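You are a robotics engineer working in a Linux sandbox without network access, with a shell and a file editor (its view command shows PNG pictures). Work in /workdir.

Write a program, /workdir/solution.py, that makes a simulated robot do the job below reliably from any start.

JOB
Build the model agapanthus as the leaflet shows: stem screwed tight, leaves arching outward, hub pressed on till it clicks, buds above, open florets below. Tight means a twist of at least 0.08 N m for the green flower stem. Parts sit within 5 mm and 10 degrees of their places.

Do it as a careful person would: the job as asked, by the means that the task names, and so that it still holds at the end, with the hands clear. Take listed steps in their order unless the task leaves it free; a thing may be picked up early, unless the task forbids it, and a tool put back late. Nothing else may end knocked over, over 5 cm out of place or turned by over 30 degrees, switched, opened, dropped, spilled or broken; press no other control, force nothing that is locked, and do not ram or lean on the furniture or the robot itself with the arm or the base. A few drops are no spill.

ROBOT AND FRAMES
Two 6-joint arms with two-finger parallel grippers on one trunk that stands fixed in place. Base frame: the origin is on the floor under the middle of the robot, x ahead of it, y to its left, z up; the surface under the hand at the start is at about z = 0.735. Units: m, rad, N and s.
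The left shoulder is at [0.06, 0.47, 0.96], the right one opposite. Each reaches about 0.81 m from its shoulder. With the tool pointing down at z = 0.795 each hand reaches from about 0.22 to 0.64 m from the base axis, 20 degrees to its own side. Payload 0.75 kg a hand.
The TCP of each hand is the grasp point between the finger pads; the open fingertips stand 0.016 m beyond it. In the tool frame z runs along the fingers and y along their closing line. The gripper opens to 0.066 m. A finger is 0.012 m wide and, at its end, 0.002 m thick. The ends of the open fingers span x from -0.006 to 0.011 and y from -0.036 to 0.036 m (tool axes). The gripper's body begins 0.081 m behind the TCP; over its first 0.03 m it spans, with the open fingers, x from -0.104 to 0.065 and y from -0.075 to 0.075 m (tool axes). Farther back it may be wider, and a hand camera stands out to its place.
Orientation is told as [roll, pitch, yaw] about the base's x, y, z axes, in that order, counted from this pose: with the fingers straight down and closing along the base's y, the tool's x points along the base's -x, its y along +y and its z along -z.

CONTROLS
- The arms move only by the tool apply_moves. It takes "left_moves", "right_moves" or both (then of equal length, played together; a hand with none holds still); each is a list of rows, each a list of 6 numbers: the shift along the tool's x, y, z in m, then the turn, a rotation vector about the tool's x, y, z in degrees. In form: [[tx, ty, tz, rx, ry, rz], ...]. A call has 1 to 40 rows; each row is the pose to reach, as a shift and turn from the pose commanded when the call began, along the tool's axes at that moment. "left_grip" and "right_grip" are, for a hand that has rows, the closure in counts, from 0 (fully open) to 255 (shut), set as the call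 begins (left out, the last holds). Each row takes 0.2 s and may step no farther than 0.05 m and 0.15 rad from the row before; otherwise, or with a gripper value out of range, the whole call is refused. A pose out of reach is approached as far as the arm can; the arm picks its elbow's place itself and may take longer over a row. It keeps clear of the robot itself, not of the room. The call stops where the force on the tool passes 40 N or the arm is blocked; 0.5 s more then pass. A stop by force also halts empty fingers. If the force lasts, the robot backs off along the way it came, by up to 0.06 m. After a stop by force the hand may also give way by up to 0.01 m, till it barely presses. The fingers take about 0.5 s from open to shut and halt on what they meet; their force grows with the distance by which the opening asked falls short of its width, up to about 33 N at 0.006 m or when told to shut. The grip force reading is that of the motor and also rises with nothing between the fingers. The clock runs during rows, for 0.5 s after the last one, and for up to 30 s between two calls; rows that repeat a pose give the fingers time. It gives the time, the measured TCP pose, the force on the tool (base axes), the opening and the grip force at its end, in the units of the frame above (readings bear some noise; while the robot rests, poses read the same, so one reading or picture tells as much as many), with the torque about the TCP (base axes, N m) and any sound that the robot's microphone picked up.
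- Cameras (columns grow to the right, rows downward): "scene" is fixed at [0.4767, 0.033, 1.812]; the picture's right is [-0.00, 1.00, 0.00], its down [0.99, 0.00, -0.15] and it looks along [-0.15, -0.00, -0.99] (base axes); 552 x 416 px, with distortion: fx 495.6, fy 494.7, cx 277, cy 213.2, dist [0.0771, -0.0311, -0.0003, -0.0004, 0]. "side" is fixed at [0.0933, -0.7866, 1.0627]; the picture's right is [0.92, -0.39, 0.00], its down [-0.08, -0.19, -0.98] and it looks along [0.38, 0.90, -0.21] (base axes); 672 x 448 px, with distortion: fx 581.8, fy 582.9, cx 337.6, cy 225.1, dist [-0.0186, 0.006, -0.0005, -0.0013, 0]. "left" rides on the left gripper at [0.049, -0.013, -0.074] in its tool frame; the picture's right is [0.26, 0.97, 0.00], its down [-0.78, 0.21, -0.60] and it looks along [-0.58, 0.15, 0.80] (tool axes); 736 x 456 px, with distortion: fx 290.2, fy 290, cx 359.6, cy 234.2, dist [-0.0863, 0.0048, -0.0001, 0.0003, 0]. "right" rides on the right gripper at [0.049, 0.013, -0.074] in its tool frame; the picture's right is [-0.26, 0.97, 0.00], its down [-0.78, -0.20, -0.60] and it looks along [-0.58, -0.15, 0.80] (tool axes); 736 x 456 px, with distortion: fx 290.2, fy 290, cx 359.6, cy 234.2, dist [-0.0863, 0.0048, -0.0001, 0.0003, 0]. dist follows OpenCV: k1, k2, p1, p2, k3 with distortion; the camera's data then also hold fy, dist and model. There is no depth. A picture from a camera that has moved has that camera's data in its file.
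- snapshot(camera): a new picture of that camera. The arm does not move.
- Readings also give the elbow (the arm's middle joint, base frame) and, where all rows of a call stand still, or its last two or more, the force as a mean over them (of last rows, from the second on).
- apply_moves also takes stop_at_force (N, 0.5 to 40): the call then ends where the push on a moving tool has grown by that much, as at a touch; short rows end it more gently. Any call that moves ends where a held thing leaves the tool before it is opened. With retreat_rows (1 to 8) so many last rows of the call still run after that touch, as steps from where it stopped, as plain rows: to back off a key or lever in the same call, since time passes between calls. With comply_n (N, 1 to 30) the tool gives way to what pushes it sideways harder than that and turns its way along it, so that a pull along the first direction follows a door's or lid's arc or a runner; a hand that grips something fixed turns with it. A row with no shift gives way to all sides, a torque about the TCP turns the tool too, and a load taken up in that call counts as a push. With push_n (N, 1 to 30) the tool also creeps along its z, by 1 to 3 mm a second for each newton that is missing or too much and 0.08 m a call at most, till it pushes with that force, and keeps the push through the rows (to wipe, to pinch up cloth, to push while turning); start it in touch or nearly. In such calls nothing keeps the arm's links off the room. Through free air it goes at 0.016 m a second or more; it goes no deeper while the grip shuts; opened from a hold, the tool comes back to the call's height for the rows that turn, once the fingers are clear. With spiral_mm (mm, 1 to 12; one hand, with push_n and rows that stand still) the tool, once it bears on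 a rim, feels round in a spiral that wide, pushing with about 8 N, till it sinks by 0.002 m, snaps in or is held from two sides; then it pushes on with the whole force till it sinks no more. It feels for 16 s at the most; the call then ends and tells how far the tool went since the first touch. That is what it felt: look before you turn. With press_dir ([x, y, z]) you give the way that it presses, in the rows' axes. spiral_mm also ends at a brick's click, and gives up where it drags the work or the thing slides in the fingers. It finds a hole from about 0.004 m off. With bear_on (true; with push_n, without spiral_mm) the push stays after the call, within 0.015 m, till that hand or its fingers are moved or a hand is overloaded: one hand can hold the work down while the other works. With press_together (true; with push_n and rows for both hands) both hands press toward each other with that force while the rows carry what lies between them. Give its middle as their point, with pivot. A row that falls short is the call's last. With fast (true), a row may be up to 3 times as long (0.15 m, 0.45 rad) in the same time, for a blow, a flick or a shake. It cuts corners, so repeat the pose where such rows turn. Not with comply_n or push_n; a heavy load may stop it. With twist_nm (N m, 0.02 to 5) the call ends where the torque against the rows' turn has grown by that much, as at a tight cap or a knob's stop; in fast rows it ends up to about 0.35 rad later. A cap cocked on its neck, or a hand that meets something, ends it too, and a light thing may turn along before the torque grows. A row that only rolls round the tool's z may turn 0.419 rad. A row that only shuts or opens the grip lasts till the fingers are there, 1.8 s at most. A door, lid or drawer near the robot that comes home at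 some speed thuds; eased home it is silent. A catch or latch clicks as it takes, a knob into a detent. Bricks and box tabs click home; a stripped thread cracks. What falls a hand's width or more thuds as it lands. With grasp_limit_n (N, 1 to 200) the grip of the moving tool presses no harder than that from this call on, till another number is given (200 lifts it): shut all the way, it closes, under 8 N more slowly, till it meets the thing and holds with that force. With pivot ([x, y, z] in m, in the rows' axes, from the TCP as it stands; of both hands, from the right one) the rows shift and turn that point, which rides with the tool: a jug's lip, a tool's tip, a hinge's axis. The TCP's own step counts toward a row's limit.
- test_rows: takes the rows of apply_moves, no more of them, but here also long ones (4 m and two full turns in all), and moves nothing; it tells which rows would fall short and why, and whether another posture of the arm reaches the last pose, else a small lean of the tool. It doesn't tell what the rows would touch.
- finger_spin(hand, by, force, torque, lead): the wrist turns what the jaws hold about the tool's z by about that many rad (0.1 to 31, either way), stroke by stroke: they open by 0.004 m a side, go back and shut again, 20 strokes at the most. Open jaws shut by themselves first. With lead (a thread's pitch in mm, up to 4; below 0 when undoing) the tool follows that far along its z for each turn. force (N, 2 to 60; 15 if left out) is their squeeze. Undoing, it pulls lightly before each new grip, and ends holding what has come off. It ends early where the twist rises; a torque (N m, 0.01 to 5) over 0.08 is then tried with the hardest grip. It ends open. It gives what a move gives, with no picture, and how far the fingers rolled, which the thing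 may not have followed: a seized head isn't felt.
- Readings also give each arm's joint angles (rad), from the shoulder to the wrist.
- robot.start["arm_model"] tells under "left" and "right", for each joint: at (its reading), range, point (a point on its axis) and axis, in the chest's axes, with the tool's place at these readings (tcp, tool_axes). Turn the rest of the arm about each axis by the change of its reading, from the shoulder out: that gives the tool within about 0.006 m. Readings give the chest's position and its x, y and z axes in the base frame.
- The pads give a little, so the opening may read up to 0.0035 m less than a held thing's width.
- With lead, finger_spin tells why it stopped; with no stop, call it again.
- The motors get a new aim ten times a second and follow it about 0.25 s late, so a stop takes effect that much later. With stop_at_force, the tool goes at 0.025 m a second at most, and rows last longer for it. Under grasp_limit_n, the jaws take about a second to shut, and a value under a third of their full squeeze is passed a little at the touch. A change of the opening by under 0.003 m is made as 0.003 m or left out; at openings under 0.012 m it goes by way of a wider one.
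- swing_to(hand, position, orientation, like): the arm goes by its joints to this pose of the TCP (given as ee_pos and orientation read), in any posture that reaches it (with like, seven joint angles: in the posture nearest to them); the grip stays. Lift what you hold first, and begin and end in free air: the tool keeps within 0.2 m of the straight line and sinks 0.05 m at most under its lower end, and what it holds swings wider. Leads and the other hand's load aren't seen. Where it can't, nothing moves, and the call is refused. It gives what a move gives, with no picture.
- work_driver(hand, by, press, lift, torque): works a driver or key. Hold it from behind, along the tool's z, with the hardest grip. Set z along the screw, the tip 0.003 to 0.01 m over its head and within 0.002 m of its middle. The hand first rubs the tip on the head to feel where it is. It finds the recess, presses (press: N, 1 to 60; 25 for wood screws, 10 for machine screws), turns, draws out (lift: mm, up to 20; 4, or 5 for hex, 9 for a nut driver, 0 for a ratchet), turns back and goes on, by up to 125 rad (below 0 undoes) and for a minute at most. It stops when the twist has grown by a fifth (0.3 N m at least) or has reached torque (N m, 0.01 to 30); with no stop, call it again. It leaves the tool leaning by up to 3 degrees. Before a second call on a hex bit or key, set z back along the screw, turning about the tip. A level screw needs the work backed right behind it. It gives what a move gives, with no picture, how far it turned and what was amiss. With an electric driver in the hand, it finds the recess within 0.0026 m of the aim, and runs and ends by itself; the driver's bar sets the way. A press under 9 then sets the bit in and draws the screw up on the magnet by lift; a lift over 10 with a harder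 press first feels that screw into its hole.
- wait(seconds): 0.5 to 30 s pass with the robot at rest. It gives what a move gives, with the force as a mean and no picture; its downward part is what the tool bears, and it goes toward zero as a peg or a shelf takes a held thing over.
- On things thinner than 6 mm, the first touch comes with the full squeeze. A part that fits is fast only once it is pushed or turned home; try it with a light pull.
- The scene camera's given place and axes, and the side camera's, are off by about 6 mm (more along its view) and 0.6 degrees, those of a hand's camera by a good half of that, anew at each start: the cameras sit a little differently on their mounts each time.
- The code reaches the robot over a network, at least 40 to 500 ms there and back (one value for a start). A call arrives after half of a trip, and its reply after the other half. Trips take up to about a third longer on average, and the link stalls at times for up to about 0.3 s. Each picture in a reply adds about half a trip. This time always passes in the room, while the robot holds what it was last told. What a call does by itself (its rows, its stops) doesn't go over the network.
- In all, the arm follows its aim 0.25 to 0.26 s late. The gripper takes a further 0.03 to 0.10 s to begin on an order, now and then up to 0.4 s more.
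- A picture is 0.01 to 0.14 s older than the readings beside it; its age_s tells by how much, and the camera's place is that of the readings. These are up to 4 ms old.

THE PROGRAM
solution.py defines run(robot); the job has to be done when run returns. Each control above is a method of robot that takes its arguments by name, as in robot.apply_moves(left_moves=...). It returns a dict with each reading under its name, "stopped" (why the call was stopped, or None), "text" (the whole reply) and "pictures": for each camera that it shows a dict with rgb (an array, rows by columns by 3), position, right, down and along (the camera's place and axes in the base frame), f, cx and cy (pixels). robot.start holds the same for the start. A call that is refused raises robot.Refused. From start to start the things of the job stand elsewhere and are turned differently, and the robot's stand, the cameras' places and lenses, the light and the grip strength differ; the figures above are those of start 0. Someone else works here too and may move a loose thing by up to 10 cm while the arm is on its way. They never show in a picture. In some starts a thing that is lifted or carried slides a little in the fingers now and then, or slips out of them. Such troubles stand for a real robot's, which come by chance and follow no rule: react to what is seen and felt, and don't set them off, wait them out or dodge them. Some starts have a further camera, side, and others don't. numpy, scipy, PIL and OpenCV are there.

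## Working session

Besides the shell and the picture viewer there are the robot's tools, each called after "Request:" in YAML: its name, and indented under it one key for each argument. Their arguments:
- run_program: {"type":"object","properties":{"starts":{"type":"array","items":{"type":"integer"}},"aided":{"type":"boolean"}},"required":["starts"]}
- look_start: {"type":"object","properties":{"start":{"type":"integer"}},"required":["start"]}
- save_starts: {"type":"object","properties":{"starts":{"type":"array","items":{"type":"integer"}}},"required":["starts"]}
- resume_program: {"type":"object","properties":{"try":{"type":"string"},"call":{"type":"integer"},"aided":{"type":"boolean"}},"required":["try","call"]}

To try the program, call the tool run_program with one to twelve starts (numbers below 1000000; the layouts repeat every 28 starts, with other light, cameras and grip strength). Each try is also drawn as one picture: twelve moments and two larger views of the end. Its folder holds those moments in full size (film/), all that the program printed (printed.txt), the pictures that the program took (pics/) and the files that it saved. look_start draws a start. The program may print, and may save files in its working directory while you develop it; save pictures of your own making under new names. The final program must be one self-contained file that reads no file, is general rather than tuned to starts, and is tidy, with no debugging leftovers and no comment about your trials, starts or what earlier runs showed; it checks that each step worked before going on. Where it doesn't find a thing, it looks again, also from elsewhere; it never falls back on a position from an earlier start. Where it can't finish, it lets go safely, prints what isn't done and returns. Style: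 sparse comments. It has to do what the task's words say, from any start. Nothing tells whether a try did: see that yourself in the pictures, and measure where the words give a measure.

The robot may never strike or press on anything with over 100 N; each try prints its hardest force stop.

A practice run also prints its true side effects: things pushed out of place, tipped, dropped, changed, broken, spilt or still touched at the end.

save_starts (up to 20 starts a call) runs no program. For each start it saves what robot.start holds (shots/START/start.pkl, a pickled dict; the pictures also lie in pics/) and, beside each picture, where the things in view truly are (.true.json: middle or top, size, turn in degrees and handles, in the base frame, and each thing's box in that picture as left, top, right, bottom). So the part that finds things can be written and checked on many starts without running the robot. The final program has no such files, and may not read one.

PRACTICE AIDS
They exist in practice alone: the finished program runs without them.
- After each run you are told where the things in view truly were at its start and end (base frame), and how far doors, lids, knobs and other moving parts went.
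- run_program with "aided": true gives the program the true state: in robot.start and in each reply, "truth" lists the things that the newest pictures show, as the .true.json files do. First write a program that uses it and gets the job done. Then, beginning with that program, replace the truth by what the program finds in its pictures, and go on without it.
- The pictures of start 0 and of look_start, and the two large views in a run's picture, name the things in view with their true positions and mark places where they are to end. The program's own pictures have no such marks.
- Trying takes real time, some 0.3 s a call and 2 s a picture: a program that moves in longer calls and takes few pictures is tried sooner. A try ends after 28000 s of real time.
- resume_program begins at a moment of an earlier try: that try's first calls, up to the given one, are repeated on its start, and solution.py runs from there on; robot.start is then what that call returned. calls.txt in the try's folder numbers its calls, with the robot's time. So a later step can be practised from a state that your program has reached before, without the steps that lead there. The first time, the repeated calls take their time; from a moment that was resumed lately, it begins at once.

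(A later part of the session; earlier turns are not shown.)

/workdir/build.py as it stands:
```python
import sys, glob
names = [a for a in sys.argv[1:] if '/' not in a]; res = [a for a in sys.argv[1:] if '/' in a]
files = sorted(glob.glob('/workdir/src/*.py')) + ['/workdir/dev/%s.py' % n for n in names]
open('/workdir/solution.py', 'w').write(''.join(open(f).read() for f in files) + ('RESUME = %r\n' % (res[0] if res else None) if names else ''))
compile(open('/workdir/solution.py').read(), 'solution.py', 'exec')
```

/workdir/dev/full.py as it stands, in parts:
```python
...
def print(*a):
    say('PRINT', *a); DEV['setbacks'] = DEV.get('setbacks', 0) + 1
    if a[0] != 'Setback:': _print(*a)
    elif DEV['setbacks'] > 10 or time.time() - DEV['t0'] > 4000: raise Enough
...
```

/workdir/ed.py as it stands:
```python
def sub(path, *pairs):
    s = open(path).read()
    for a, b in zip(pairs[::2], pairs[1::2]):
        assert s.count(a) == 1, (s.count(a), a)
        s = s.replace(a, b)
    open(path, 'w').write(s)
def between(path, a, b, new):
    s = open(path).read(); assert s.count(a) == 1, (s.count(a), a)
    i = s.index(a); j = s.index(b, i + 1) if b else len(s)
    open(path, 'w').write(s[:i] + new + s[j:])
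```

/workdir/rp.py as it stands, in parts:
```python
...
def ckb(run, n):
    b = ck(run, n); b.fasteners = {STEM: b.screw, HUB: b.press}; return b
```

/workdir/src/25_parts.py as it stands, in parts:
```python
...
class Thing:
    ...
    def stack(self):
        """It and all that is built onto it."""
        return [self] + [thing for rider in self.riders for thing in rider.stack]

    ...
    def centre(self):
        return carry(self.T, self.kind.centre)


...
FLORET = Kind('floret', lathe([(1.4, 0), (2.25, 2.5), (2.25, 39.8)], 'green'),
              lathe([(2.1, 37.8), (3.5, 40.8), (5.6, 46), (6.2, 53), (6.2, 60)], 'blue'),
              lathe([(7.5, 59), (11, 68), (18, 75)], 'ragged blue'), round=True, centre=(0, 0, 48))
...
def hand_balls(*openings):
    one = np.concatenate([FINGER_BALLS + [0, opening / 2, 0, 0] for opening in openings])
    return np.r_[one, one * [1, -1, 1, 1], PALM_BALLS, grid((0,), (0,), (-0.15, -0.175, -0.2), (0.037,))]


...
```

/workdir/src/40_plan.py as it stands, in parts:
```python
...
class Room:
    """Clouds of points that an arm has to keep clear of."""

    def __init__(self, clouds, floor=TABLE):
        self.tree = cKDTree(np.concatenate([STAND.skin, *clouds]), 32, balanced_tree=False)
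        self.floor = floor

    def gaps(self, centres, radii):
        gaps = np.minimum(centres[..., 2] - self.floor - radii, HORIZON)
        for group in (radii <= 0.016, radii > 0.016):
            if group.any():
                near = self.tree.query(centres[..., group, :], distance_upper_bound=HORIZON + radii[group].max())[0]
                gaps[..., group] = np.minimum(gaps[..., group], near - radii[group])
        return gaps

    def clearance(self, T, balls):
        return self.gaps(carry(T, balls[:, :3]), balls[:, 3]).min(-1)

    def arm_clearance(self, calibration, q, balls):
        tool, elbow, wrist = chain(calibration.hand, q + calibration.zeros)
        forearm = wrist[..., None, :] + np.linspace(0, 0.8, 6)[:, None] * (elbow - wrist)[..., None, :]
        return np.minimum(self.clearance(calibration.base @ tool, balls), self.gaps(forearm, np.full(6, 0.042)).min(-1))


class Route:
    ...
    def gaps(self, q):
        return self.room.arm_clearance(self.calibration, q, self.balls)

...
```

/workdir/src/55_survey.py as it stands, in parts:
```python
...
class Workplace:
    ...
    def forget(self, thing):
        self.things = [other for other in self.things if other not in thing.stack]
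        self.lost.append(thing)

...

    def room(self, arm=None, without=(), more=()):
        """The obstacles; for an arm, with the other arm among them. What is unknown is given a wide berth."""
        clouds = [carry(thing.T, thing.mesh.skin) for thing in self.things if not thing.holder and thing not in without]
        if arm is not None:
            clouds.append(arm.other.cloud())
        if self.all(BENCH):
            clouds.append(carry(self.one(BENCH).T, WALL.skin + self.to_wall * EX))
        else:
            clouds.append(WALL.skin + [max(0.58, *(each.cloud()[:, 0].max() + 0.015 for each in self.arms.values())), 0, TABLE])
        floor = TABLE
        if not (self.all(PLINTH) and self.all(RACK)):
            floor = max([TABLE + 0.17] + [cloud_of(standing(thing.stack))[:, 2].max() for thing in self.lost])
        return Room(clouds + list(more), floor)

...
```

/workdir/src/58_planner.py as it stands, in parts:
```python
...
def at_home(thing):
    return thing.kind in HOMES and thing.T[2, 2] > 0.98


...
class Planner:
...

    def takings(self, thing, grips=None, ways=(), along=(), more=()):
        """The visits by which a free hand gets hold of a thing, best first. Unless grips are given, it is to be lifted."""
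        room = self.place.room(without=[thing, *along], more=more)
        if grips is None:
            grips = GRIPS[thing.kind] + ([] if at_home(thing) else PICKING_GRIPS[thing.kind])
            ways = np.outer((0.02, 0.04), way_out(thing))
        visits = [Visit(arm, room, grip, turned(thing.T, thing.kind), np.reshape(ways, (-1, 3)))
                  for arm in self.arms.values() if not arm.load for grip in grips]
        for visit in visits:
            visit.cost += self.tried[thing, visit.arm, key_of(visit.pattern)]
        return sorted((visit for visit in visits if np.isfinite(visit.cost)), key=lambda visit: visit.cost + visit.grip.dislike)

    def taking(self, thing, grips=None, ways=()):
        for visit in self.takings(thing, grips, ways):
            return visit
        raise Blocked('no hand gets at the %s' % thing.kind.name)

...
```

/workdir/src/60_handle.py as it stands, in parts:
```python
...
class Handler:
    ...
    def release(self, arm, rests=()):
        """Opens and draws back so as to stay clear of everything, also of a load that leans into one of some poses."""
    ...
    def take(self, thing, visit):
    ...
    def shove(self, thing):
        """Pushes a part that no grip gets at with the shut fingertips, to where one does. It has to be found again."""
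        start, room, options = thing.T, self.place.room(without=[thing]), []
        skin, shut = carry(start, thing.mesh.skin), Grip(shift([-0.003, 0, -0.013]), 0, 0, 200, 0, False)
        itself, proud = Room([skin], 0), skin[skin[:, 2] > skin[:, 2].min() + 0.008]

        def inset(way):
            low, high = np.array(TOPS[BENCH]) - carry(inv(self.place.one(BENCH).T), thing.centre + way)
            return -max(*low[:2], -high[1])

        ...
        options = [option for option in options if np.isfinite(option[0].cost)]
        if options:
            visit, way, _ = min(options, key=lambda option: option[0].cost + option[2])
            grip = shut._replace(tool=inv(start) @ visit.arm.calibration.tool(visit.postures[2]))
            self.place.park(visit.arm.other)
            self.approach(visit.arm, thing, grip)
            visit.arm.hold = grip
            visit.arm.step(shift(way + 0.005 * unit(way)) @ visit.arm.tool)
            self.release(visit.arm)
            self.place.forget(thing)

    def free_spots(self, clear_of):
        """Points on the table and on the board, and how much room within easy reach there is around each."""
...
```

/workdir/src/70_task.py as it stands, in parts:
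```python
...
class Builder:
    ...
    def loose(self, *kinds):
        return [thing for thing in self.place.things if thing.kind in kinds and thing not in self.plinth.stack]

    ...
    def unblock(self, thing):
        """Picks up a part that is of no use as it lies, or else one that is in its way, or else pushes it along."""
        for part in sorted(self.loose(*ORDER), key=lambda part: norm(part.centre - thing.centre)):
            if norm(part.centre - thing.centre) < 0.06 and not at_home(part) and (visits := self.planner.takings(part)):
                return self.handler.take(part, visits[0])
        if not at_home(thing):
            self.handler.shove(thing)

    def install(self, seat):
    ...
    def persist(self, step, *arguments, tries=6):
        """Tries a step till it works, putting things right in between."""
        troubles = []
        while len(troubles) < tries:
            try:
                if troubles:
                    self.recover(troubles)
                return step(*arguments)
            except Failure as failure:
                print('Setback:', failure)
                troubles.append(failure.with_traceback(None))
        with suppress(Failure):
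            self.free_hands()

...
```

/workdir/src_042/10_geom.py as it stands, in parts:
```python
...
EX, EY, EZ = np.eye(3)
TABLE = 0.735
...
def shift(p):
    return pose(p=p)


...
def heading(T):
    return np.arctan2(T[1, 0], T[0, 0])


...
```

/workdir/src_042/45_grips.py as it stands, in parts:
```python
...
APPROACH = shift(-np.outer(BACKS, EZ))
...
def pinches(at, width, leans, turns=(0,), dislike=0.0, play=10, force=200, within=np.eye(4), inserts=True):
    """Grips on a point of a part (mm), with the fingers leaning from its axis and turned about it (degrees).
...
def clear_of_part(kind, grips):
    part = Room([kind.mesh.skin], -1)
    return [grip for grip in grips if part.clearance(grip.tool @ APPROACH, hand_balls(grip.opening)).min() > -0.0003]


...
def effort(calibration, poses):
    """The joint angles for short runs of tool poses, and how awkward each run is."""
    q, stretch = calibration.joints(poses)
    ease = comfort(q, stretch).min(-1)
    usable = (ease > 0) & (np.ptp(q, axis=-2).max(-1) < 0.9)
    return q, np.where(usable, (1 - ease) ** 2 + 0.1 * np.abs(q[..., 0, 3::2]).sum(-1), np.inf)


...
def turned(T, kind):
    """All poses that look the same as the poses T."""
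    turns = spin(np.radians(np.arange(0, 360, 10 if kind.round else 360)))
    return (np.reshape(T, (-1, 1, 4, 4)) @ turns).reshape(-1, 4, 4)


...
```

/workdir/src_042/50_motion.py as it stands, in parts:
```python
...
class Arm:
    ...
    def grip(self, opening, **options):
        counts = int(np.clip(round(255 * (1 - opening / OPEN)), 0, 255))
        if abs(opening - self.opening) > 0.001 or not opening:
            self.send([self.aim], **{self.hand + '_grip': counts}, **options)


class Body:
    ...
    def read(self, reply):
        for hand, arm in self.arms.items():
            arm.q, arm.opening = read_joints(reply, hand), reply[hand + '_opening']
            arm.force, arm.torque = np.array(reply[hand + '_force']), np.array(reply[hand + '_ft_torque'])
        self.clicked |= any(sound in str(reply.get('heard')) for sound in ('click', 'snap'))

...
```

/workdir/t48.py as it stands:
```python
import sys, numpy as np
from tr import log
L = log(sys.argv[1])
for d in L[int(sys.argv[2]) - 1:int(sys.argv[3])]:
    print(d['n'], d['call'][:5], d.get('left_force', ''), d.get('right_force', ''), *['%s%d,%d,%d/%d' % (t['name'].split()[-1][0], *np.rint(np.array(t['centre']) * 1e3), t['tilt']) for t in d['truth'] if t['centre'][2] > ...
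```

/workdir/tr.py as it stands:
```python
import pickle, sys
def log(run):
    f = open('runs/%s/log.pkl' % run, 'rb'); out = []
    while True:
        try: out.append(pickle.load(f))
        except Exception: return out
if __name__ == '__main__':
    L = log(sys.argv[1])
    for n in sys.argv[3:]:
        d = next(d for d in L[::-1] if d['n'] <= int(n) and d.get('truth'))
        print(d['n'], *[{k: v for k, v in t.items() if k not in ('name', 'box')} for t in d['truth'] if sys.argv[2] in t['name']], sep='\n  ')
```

```bash
cd /workdir; python t48.py 042_start69 1284 1300 | cut -c1-330; sed -n 1280,1310p runs/042_start69/trace.txt | cut -c1-220
```

```text
1284 apply [0.6, -2.4, -0.4] [-0.6, 0.9, 0.0] p384,81,761/0 b362,101,980/36 b391,53,980/36 b356,70,979/38 b400,108,979/38 b414,77,979/38 b386,78,989/6 f415,47,959/67 f427,101,958/69 f377,138,969/62
1285 apply [-0.1, -1.6, 0.1] [-0.4, 0.7, -0.1] p384,81,761/0 b362,101,980/36 b391,53,980/36 b356,70,979/38 b400,108,979/38 b414,77,979/38 b386,78,989/6 f415,47,959/67 f427,101,958/69 f377,139,970/62
1286 apply [0.0, -0.8, -0.6] [0.3, 0.7, 0.2] p384,81,761/0 b362,101,980/36 b391,53,980/36 b356,70,979/38 b400,108,979/38 b414,77,979/38 b386,78,989/6 f415,47,959/67 f427,101,958/69 f377,140,969/62
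1287 snaps   p384,81,761/0 b362,101,980/36 b391,53,980/36 b356,70,979/38 b400,108,979/38 b414,77,979/38 b386,78,989/6 f415,47,959/67 f427,101,958/69 f377,140,969/62
1288 snaps   p384,81,761/0 b362,101,980/36 b391,53,980/36 b356,70,979/38 b400,108,979/38 b414,77,979/38 b386,78,989/6 f415,47,959/67 f427,101,958/69 f377,140,969/62
1289 apply [-0.5, -0.2, -0.9] [0.5, 0.4, 0.3] p384,81,761/0 b362,101,980/36 b391,53,980/36 b356,70,979/38 b400,108,979/38 b414,77,979/38 b386,78,989/6 f415,47,959/67 f427,101,958/69 f377,140,969/62
1290 apply [-0.9, -0.1, -0.5] [0.4, 0.3, 0.2] p384,81,761/0 b362,101,980/36 b391,53,980/36 b356,70,979/38 b400,108,979/38 b414,77,979/38 b386,78,989/6 f415,47,959/67 f427,101,958/69 f377,140,968/62
1291 snaps   p384,81,761/0 b362,101,980/36 b391,53,980/36 b356,70,979/38 b400,108,979/38 b414,77,979/38 b386,78,989/6 f415,47,959/67 f427,101,958/69 f377,140,968/62
1292 snaps   p384,81,761/0 b362,101,980/36 b391,53,980/36 b356,70,979/38 b400,108,979/38 b414,77,979/38 b386,78,989/6 f415,47,959/67 f427,101,958/69 f377,140,968/62
1293 apply [-0.9, 4.1, 1.9] [0.1, 0.4, -0.1] p384,81,761/0 b362,101,980/37 b391,52,980/37 b356,70,979/39 b400,108,979/39 b415,76,979/40 b386,78,989/6 f415,47,958/69 f427,100,957/70 f378,135,966/62
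1294 snaps   p384,81,761/0 b362,101,980/37 b391,52,980/37 b356,70,979/39 b400,108,979/39 b415,76,979/40 b386,78,989/6 f415,47,958/69 f427,100,957/70 f378,135,966/62
1295 snaps   p384,81,761/0 b362,101,980/37 b391,52,980/37 b356,70,979/39 b400,108,979/39 b415,76,979/40 b386,78,989/6 f415,47,958/69 f427,100,957/70 f378,135,966/62
1296 apply [-1.0, 2.5, 2.0] [-0.5, 0.5, 0.5] p384,81,761/0 b363,103,979/38 b389,52,979/38 b359,67,980/36 b400,108,979/39 b414,76,979/39 b387,80,989/6 f426,101,958/69 f378,129,963/62
1297 snaps   p384,81,761/0 b363,103,979/38 b389,52,979/38 b359,67,980/36 b400,108,979/39 b414,76,979/39 b387,80,989/6 f426,101,958/69 f378,129,963/62
1298 snaps   p384,81,761/0 b363,103,979/38 b389,52,979/38 b359,67,980/36 b400,108,979/39 b414,76,979/39 b387,80,989/6 f426,101,958/69 f378,129,963/62
1299 apply [-2.0, 4.9, 2.4] [1.1, 0.2, 0.6] p384,81,761/0 b362,102,979/39 b390,51,979/39 b356,69,979/39 b402,106,979/38 b415,77,979/39 b388,81,989/7 f427,100,958/68 f379,126,961/62
1300 snaps   p384,81,761/0 b362,102,979/39 b390,51,979/39 b356,69,979/39 b402,106,979/38 b415,77,979/39 b388,81,989/7 f427,100,958/68 f379,126,961/62
[1275 t2085 w2335 c133] measure [0.77] floret [53.5  0.  18.8] z[-0.99  0.01 -0.16] yaw -89 in left
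[1277 t2085 w2338 c133] measure [0.75 0.71] floret [53.5 -0.  18.7] z[-0.99  0.01 -0.16] yaw -89 in left hub [384.8  81.2 909.6] z[ 0. -0.  1.] yaw 25
[1277 t2085 w2338 c133] sight aside 4.9 over mouth 15.0 turn 3.6
[1278 t2089 w2341 c133]   drive 5 [ 0.8 -0.2  0.7] [-1.2  2.7  1.5] 0.0111 
[1280 t2089 w2343 c133] measure [0.75 0.72] floret [53.4 -0.  19. ] z[-0.99  0.01 -0.16] yaw -89 in left hub [385.3  81.5 909.5] z[ 0. -0.  1.] yaw 25
[1280 t2089 w2343 c133] sight aside 1.0 over mouth 7.0 turn 0.3
[1281 t2091 w2345 c134]   drive 2 [ 0.6 -0.2 -0.2] [-1.4  3.   1.3] 0.0111 
[1282 t2092 w2346 c134]   drive 1 [ 0.5 -0.4  0.2] [ 0.9 -1.   0. ] 0.0111 
[1283 t2093 w2347 c134]   drive 1 [0.2 0.  0.8] [-0.4 -0.1  0.1] 0.0111 
[1284 t2094 w2348 c134]   drive 1 [ 0.4 -1.3 -0.3] [ 0.6 -2.4 -0.4] 0.0111 
[1285 t2095 w2349 c134]   drive 1 [ 0.4 -0.4  0.7] [-0.1 -1.6  0.1] 0.0111 
[1286 t2096 w2350 c134]   drive 1 [0.3 0.3 0.2] [ 0.  -0.8 -0.6] 0.0111 
[1288 t2096 w2353 c134] measure [0.77 0.74] floret [53.5 -0.  18.6] z[-0.99  0.01 -0.16] yaw -89 in left hub [385.6  81.5 909.1] z[0. 0. 1.] yaw 25
[1288 t2096 w2353 c134] sight aside 1.0 over mouth 2.5 turn 0.4
[1289 t2097 w2354 c134]   drive 1 [-0.4  0.2  0.1] [-0.5 -0.2 -0.9] 0.0111 
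[1290 t2098 w2355 c134]   drive 1 [-0.2  0.1  0.1] [-0.9 -0.1 -0.5] 0.0111 
[1292 t2098 w2358 c135] measure [0.77 0.75] floret [53.4  0.1 18.8] z[-0.99  0.01 -0.16] yaw -89 in left hub [385.7  81.6 908.8] z[0. 0. 1.] yaw 25
[1292 t2098 w2358 c135] sight aside 0.2 over mouth 2.2 turn 0.3
[1293 t2101 w2361 c135]   drive 4 [ 0.3  0.3 -0.1] [-0.9  4.1  1.9] 0.0111 
[1295 t2101 w2366 c135] measure [0.77 0.78] floret [53.3  0.1 19. ] z[-0.99  0.01 -0.16] yaw -89 in left hub [385.9  81.4 908.8] z[0. 0. 1.] yaw 25
[1295 t2101 w2366 c135] sight aside 0.6 over mouth -3.4 turn 0.4
[1296 t2103 w2372 c135] apply_moves {'heard': 'thud'}
[1296 t2103 w2372 c135]   drive 3 [-0.1 -0.7 -0.7] [-1.   2.5  2. ] 0.0111 
[1298 t2103 w2375 c136] measure [0.75 0.7 ] floret [53.4  0.1 19.1] z[-0.99  0.01 -0.16] yaw -89 in left hub [385.7  81.8 908.9] z[0. 0. 1.] yaw 25
[1298 t2103 w2375 c136] sight aside 0.4 over mouth -9.9 turn 0.3
[1299 t2106 w2379 c136]   drive 3 [0.5 0.3 0. ] [-2.   4.9  2.4] 0.0111 
[1301 t2106 w2382 c136] measure [0.77 0.72] floret [53.1  0.2 19.8] z[-0.99  0.01 -0.17] yaw -89 in left hub [386.1  81.3 908.9] z[0. 0. 1.] yaw 25
[1301 t2106 w2382 c136] sight aside 1.0 over mouth -13.4 turn 0.8
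[1303 t2111 w2391 c136]   drive 10 [ 0.6  0.9 -0.2] [ 0.8 -1.1  2.2] 0.039 
[1305 t2111 w2393 c136] CLOSEUPS [0.38  0.135 0.965] []
[1305 t2111 w2393 c136] confirm True 0.87 floret [384.7  93.1 943.3] z[-0.14  0.91  0.39] yaw 97
```

```bash
cd /workdir; export OMP_NUM_THREADS=1; cat t68.py; cat > t77.py <<'E'
# improvised grips for a hemmed-in round part
from rp import *
exec(compile(open('dev/log.py').read(), 'log', 'exec')) if 'state' not in globals() else None
b = ckb('042_start69', 1430); t = b.loose(FLORET)[0]; rng = np.random.default_rng(0)
room = b.place.room(without=[t]); print([ (x.kind.name, x.centre.round(3), round(np.degrees(heading(x.T)))) for x in b.plinth.stack[:6]])
prof = ([0, 2.5, 38, 41, 46, 53, 60, 68, 75], [2.8, 4.5, 4.5, 7, 11.2, 12.4, 13, 22, 36])
rows = []
for k in range(1500):
    h, lean, back = rng.uniform(2, 58), rng.choice([-1, 1]) * rng.uniform(20, 160), rng.uniform(0, 3.5)
    g = pinches((0, 0, h), np.interp(h, *prof), (lean,), play=4)[0]; g = g._replace(tool=g.tool @ shift(-back / 1000 * EZ))
    if not clear_of_part(FLORET, [g]): continue
    for arm in b.arms.values():
        at = (turned(t.T, FLORET) @ g.tool)[:, None]; runs = np.concatenate([at @ APPROACH, shift(np.outer((0.01,), EZ)) @ at], 1)
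        q, c = effort(arm.calibration, runs); ok = np.nonzero(np.isfinite(c))[0]
        if len(ok):
            G = room.arm_clearance(arm.calibration, q[ok], hand_balls(g.opening, g.width)); gaps = G.min(-1); j = gaps.argmax()
            rows.append((gaps[j] * 1e3, arm.hand == 'left', h, lean, back, *at[ok[j], 0, :3, 2], *G[j] * 1e3))
R = np.array(rows); print(len(R), (R[:, 0] > 0).sum()); print(R[np.argsort(-R[:, 0])[:15]].round(1))
E
timeout 550 python t77.py
```

```text
# dropped parts, realistic spread: can they be taken and planned?   t68.py RUN kinds [count]
from rp import *
run = sys.argv[1]; N = int(sys.argv[3]) if len(sys.argv) > 3 else 30
class Done(Exception): pass
def stop(*a): raise Done(sys._getframe(1).f_locals['way'])
for name, kind, k in (('stem0', STEM, 0), ('leaf', LEAF, -1), ('hub', HUB, 0), ('bud', BUD, 3), ('floret', FLORET, 3)):
    if kind.name not in sys.argv[2]: continue
    rng = np.random.default_rng(int(run.split('start')[1]))
    f = sorted(glob.glob('runs/%s/d/%s*' % (run, name)), key=lambda f: int(f[:-4].split('_')[-1]))[k]
    b = rebuilt(undump(f)); b.fasteners = {STEM: 0, HUB: 0}; seat = b.due()[0]; t = b.loose(kind)[0]; out = Counter(); bad = []; t0 = time.time()
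    for a in b.arms.values(): a.q = PARKED.copy()
    if kind is STEM: b.plinth.move(undump(glob.glob('runs/%s/d/hub*' % run)[0]).plinth.T)
    tree = cKDTree(cloud_of(standing(b.place.things[1:], t))); bench = b.place.one(BENCH).T; home = t.centre
    while sum(out.values()) < N:
        r = rng.integers(len(kind.rests)); T = spin(rng.uniform(0, 7)) @ kind.rests[r]
        spot = carry(inv(bench), b.plinth.centre + rng.random() ** 2 * (home - b.plinth.centre)) + rng.normal(size=3) * rng.choice([0.08, 0.2]); spot[2] = 0
        if not (-0.347 < spot[0] < (0.08 if abs(spot[1]) > 0.25 else -0.02) and abs(spot[1]) < 0.47): continue
        t.T = shift(carry(bench, spot) - carry(T, kind.centre) * [1, 1, 0]) @ T
        gap = tree.query(carry(t.T, t.mesh.skin))[0].min()
        if gap < 0.001 or hidden(t.centre + 5 * EZ, t.centre[None], standing(b.place.all(BOARD) + b.place.all(RACK) + [b.plinth])).any(): continue
        res = 'ok' if b.planner.plan([t], seat)[1] else 'noplan' if b.planner.takings(t) else 'notake'
        if res == 'notake':
            b.handler.approach = stop; b.place.park = lambda a: None; T0 = t.T
            for n in range(3):
                try: b.handler.shove(t)
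                except Done as d:
                    t.T = shift(d.args[0]) @ t.T
                    if b.planner.takings(t): res = 'sh%d' % (n + 1); break
            t.T = T0
        out[res] += 1
        if res[0] == 'n': bad.append('%s%s g%d' % (res[2], (t.centre[:2] * 100).round().astype(int), gap * 1e3))
    print(run[9:], kind.name, 'plinth', (b.plinth.centre[:2] * 100).round(), dict(out), '%.1fs' % ((time.time() - t0) / N), *bad[:12], flush=True)
[('plinth', array([0.386, 0.081, 0.761]), 79), ('stem', array([0.386, 0.081, 0.833]), 79), ('hub', array([0.386, 0.082, 0.94 ]), 25), ('bud', array([0.382, 0.085, 1.005]), 25), ('bud', array([0.426, 0.076, 0.992]), -11), ('bud', array([0.407, 0.117, 0.992]), 61)]
1438 0
[[  -1.6    1.    21.3 -114.6    3.3   -0.7   -0.5   -0.6   14.9    4.6   -1.6   -1. ]
 [  -2.2    1.    18.2  119.9    2.4   -0.6   -0.6   -0.5   14.4    4.3   -2.2   -1.3]
 [  -2.3    1.    14.8  117.3    2.4   -0.6   -0.5   -0.5   14.6    4.    -2.3   -1.6]
 [  -2.3    1.    17.2  114.3    2.    -0.7   -0.5   -0.6   16.     4.8   -2.3   -0. ]
 [  -2.4    1.    12.8  119.9    3.2   -0.6   -0.6   -0.5   13.5    3.7   -2.4   -1.9]
 [  -2.4    1.     5.5  111.1    3.    -0.7   -0.5   -0.6   15.     3.2   -2.4   -2.4]
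 [  -2.4    1.    15.3 -112.4    2.7   -0.7   -0.5   -0.6   16.9    5.5   -2.4   -1.7]
 [  -2.5    1.    19.6  113.1    1.3   -0.7   -0.5   -0.6   15.2    5.    -2.2   -2.5]
 [  -2.6    1.     6.    90.     2.6   -0.5   -0.2   -0.8    4.1    2.8   -2.6   -2.3]
 [  -2.6    1.    17.   119.     2.5   -0.6   -0.6   -0.5   14.5    4.2   -2.6   -1.5]
 [  -2.6    1.    11.5 -110.4    1.8   -0.7   -0.4   -0.6   16.2    4.3   -2.6   -2.3]
 [  -2.6    1.    12.7  114.5    2.8   -0.7   -0.5   -0.6   15.3    4.2   -2.6   -1.1]
 [  -2.6    1.    12.9  116.3    2.7   -0.6   -0.5   -0.5   14.6    3.8   -2.6   -1.4]
 [  -2.6    1.    21.7 -116.3    1.5   -0.7   -0.5   -0.5   14.3    4.    -2.2   -2.6]
 [  -2.7    1.    21.6  125.2    2.8   -0.6   -0.7   -0.5   13.2    4.2   -2.7   -2.6]]
```

```bash
cd /workdir; export OMP_NUM_THREADS=1; cat > e_.py <<'E'
from ed import *
sub('src/40_plan.py', '''    """Clouds of points that an arm has to keep clear of."""

    def __init__(self, clouds, floor=TABLE):''', '''    """Clouds of points that an arm has to keep clear of, or may brush by some slack."""

    def __init__(self, clouds, floor=TABLE, slack=0.0):''', 'self.floor = floor\n', 'self.floor, self.slack = floor, slack\n',
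 'near - radii[group])', 'near + self.slack - radii[group])')
sub('src/55_survey.py', 'def room(self, arm=None, without=(), more=()):', 'def room(self, arm=None, without=(), more=(), slack=0.0):',
 'return Room(clouds + list(more), floor)', 'return Room(clouds + list(more), floor, slack)')
sub('src/58_planner.py', 'def takings(self, thing, grips=None, ways=(), along=(), more=()):', 'def takings(self, thing, grips=None, ways=(), along=(), **room):',
 'room = self.place.room(without=[thing, *along], more=more)', 'room = self.place.room(without=[thing, *along], **room)',
 '''    def taking(self, thing, grips=None, ways=()):
        for visit in self.takings(thing, grips, ways):''', '''    def taking(self, thing, grips=None, **room):
        for visit in self.takings(thing, grips, **room):''')
sub('src/60_handle.py', '''        """Pushes a part that no grip gets at with the shut fingertips, to where one does. It has to be found again."""''',
 '''        """Pushes a part with the shut fingertips to where a grip gets at it, and tells whether it could. It has to be found again."""''',
 '''            self.release(visit.arm)
            self.place.forget(thing)
''', '''            self.release(visit.arm)
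            self.place.forget(thing)
        return bool(options)
''')
sub('src/70_task.py', '''        if not at_home(thing):
            self.handler.shove(thing)
''', '''        if not (at_home(thing) or self.handler.shove(thing)):
            self.handler.take(thing, self.planner.taking(thing, slack=0.005))
''', '''"""Picks up a part that is of no use as it lies, or else one that is in its way, or else pushes it along."""''',
 '''"""Picks up a part that is of no use as it lies, or one that is in its way, or pushes it along, or squeezes in to it."""''')
E
python e_.py; grep -n "taking(" src/*.py | cut -c1-170; python - <<'E'
s = open('t68.py').read()
s = s.replace("            t.T = T0\n", "            t.T = T0\n            if res == 'notake' and b.planner.takings(t, slack=0.005): res = 'tight'\n")
open('t68.py', 'w').write(s)
E
cat > t78.py <<'E'
from rp import *
b = ckb('042_start69', 1430); t = b.loose(FLORET)[0]
for v in b.planner.takings(t, slack=0.005): print(v.arm.hand, round(v.cost, 2), v.grip.dislike, v.grip.width, (t.T @ v.grip.tool)[:3, 2])
E
python t78.py; (timeout 500 python t68.py 042_start61 floret,bud 40 > o1.txt 2>&1 &) ; timeout 500 python t68.py 042_start64 floret,bud 40; sleep 20; cat o1.txt
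```

```text
src/58_planner.py:46:    def taking(self, thing, grips=None, **room):
src/70_task.py:87:                self.handler.take(thing, self.planner.taking(thing))
src/70_task.py:103:        visit = self.planner.taking(stem, SHAFT)
src/70_task.py:126:        visit = self.planner.taking(stem, COLLAR)
src/70_task.py:136:        hub, visit = seat.part, self.planner.taking(seat.part, CROWN)
src/70_task.py:175:            self.handler.take(thing, self.planner.taking(thing, slack=0.005))
left 2.65 2.5 0.0045 [-0.6338 -0.5844 -0.5067]
left 2.95 2.25 0.0045 [-0.5509 -0.3973 -0.734 ]
left 3.61 2.5 0.0045 [-0.6338 -0.5844 -0.5067]
64 bud plinth [ 38. -10.] {'sh1': 1, 'ok': 33, 'sh3': 1, 'tight': 1, 'sh2': 1, 'notake': 3} 3.8s t[ 31 -13] g2 t[57  1] g95 t[31 -9] g4
64 floret plinth [ 38. -10.] {'ok': 40} 0.4s
```

```bash
cd /workdir; sleep 45; cat o1.txt; export OMP_NUM_THREADS=1; cat > e_.py <<'E'
from ed import *
sub('src/70_task.py', '''            except Failure as failure:
                print('Setback:', failure)''', '''            except (Failure, ValueError) as failure:
                print('Setback:', failure)''')
E
python e_.py; python build.py log full 042_start69/d/floret16_1430; (timeout 500 python mock.py 028_start5 2>&1 | tail -5)
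```

```text
028_start5 cpu 48 t 1080 calls 476 pics 400 [ 0.37 -0.06] slide[-0.08 -0.01] R0:0.0 st:0.0 | R20:0.1 le:0.6 | R14:0.5 le:0.2 | R14:0.4 le:0.2 | R8:0.2 le:0.2 | R0:0.4 hu:0.1 | L7:0.3 bu:0.1 | L7:0.3 bu:0.1 | L8:0.4 bu:1.0 | L5:0.0 bu:0.0 | L8:0.4 bu:0.2 | L6:0.2 bu:0.1 | L5:0.2 fl:0.7 | L20:0.1 fl:0.5 | L26:0.2 >2 fl:0.5 | L19:1.2 fl:0.5 | L19:1.4 fl:0.4 | <The agapanthus is built.>
```

Request:
resume_program:
  try: "042_start69"
  call: 1430
  aided: true

```text
start 69: the program ran to its end; ended at 2606 s after 118 calls; force stops 0; side effects: none; picture: runs/043_start69/film.png
truly, at the start (base frame, m): stone plinth middle [0.496, 0.076, 0.761], turned -104.0 degrees; strap leaf middle [0.375, -0.252, 0.786], turned -90.0 degrees; strap leaf middle [0.425, -0.252, 0.786], turned -90.0 degrees; strap leaf middle [0.475, -0.252, 0.786], turned -90.0 degrees; strap leaf middle [0.525, -0.252, 0.786], turned -90.0 degrees; purple bud middle [0.38, 0.448, 0.778], turned -90.0 degrees; purple bud middle [0.38, 0.383, 0.778], turned -90.0 degrees; purple bud middle [0.38, 0.318, 0.778], turned -90.0 degrees; purple bud middle [0.38, 0.253, 0.778], turned -90.0 degrees; purple bud middle [0.45, 0.448, 0.778], turned -90.0 degrees; purple bud middle [0.45, 0.382, 0.778], turned -90.0 degrees; open blue floret middle [0.347, 0.139, 0.745], turned -41.0 degrees; open blue floret middle [0.433, -0.089, 0.745], turned 141.0 degrees; open blue floret middle [0.44, 0.501, 0.745], turned -101.0 degrees; open blue floret middle [0.324, 0.285, 0.745], turned -136.0 degrees; open blue floret middle [0.668, 0.404, 0.745], turned 19.0 degrees
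truly, at the end (base frame, m): stone plinth middle [0.384, 0.081, 0.761], turned -101.0 degrees; strap leaf middle [0.452, 0.069, 0.804], turned -11.0 degrees; strap leaf middle [0.397, 0.149, 0.804], turned 79.0 degrees; strap leaf middle [0.369, 0.014, 0.804], turned -101.0 degrees; strap leaf middle [0.316, 0.094, 0.804], turned 169.0 degrees; purple bud middle [0.363, 0.103, 0.979], turned -141.0 degrees; purple bud middle [0.386, 0.051, 0.979], turned 126.0 degrees; purple bud middle [0.357, 0.069, 0.979], turned -119.0 degrees; purple bud middle [0.4, 0.107, 0.979], turned -90.0 degrees; purple bud middle [0.414, 0.076, 0.979], turned 104.0 degrees; purple bud middle [0.386, 0.079, 0.989], turned -172.0 degrees; open blue floret middle [0.361, 0.041, 0.958], turned 30.0 degrees; open blue floret middle [0.416, 0.048, 0.958], turned 89.0 degrees; open blue floret middle [0.426, 0.101, 0.958], turned 65.0 degrees; open blue floret middle [0.379, 0.128, 0.958], turned 24.0 degrees; open blue floret middle [0.339, 0.09, 0.958], turned 34.0 degrees
The agapanthus is built.
```

```bash
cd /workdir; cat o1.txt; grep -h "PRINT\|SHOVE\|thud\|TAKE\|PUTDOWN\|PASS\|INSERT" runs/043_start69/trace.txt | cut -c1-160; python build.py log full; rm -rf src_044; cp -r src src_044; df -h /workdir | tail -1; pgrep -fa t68
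```

```text
61 bud plinth [37. -6.] {'ok': 24, 'sh1': 5, 'sh2': 3, 'notake': 7, 'tight': 1} 6.4s t[28 -1] g8 t[31  0] g7 t[28 -6] g1 t[25 -3] g37 t[30  1] g1 t[31  0] g1 t[27 -7] g17
61 floret plinth [37. -6.] {'ok': 36, 'sh1': 2, 'tight': 1, 'notake': 1} 1.7s t[26 -9] g31
[1430 t0 w1983 c3] SHOVE floret [403.  106.8 774.8] z[-0.08 -0.97  0.23] yaw 15
[1430 t0 w1993 c12] TAKE floret [403.  106.8 774.8] z[-0.08 -0.97  0.23] yaw 15 left 48 2.6
[1447 t2422 w2054 c14] PRINT Setback: no floret could be brought to its seat
[1448 t2424 w2058 c14] PUTDOWN left
[1462 t2458 w2100 c18] TAKE floret [404.2 427.2 835. ] z[ 0.01 -0.01 -1.  ] yaw -84 left 15 0.1
[1476 t2484 w2124 c19] PASS left 5 [ 0.39 -0.11  1.03]
[1490 t2508 w2158 c21] INSERT floret right 0.5
[1548 t2606 w2285 c31] PRINT The agapanthus is built.
/dev/vda        252G  8.0G   74G  10% /
```

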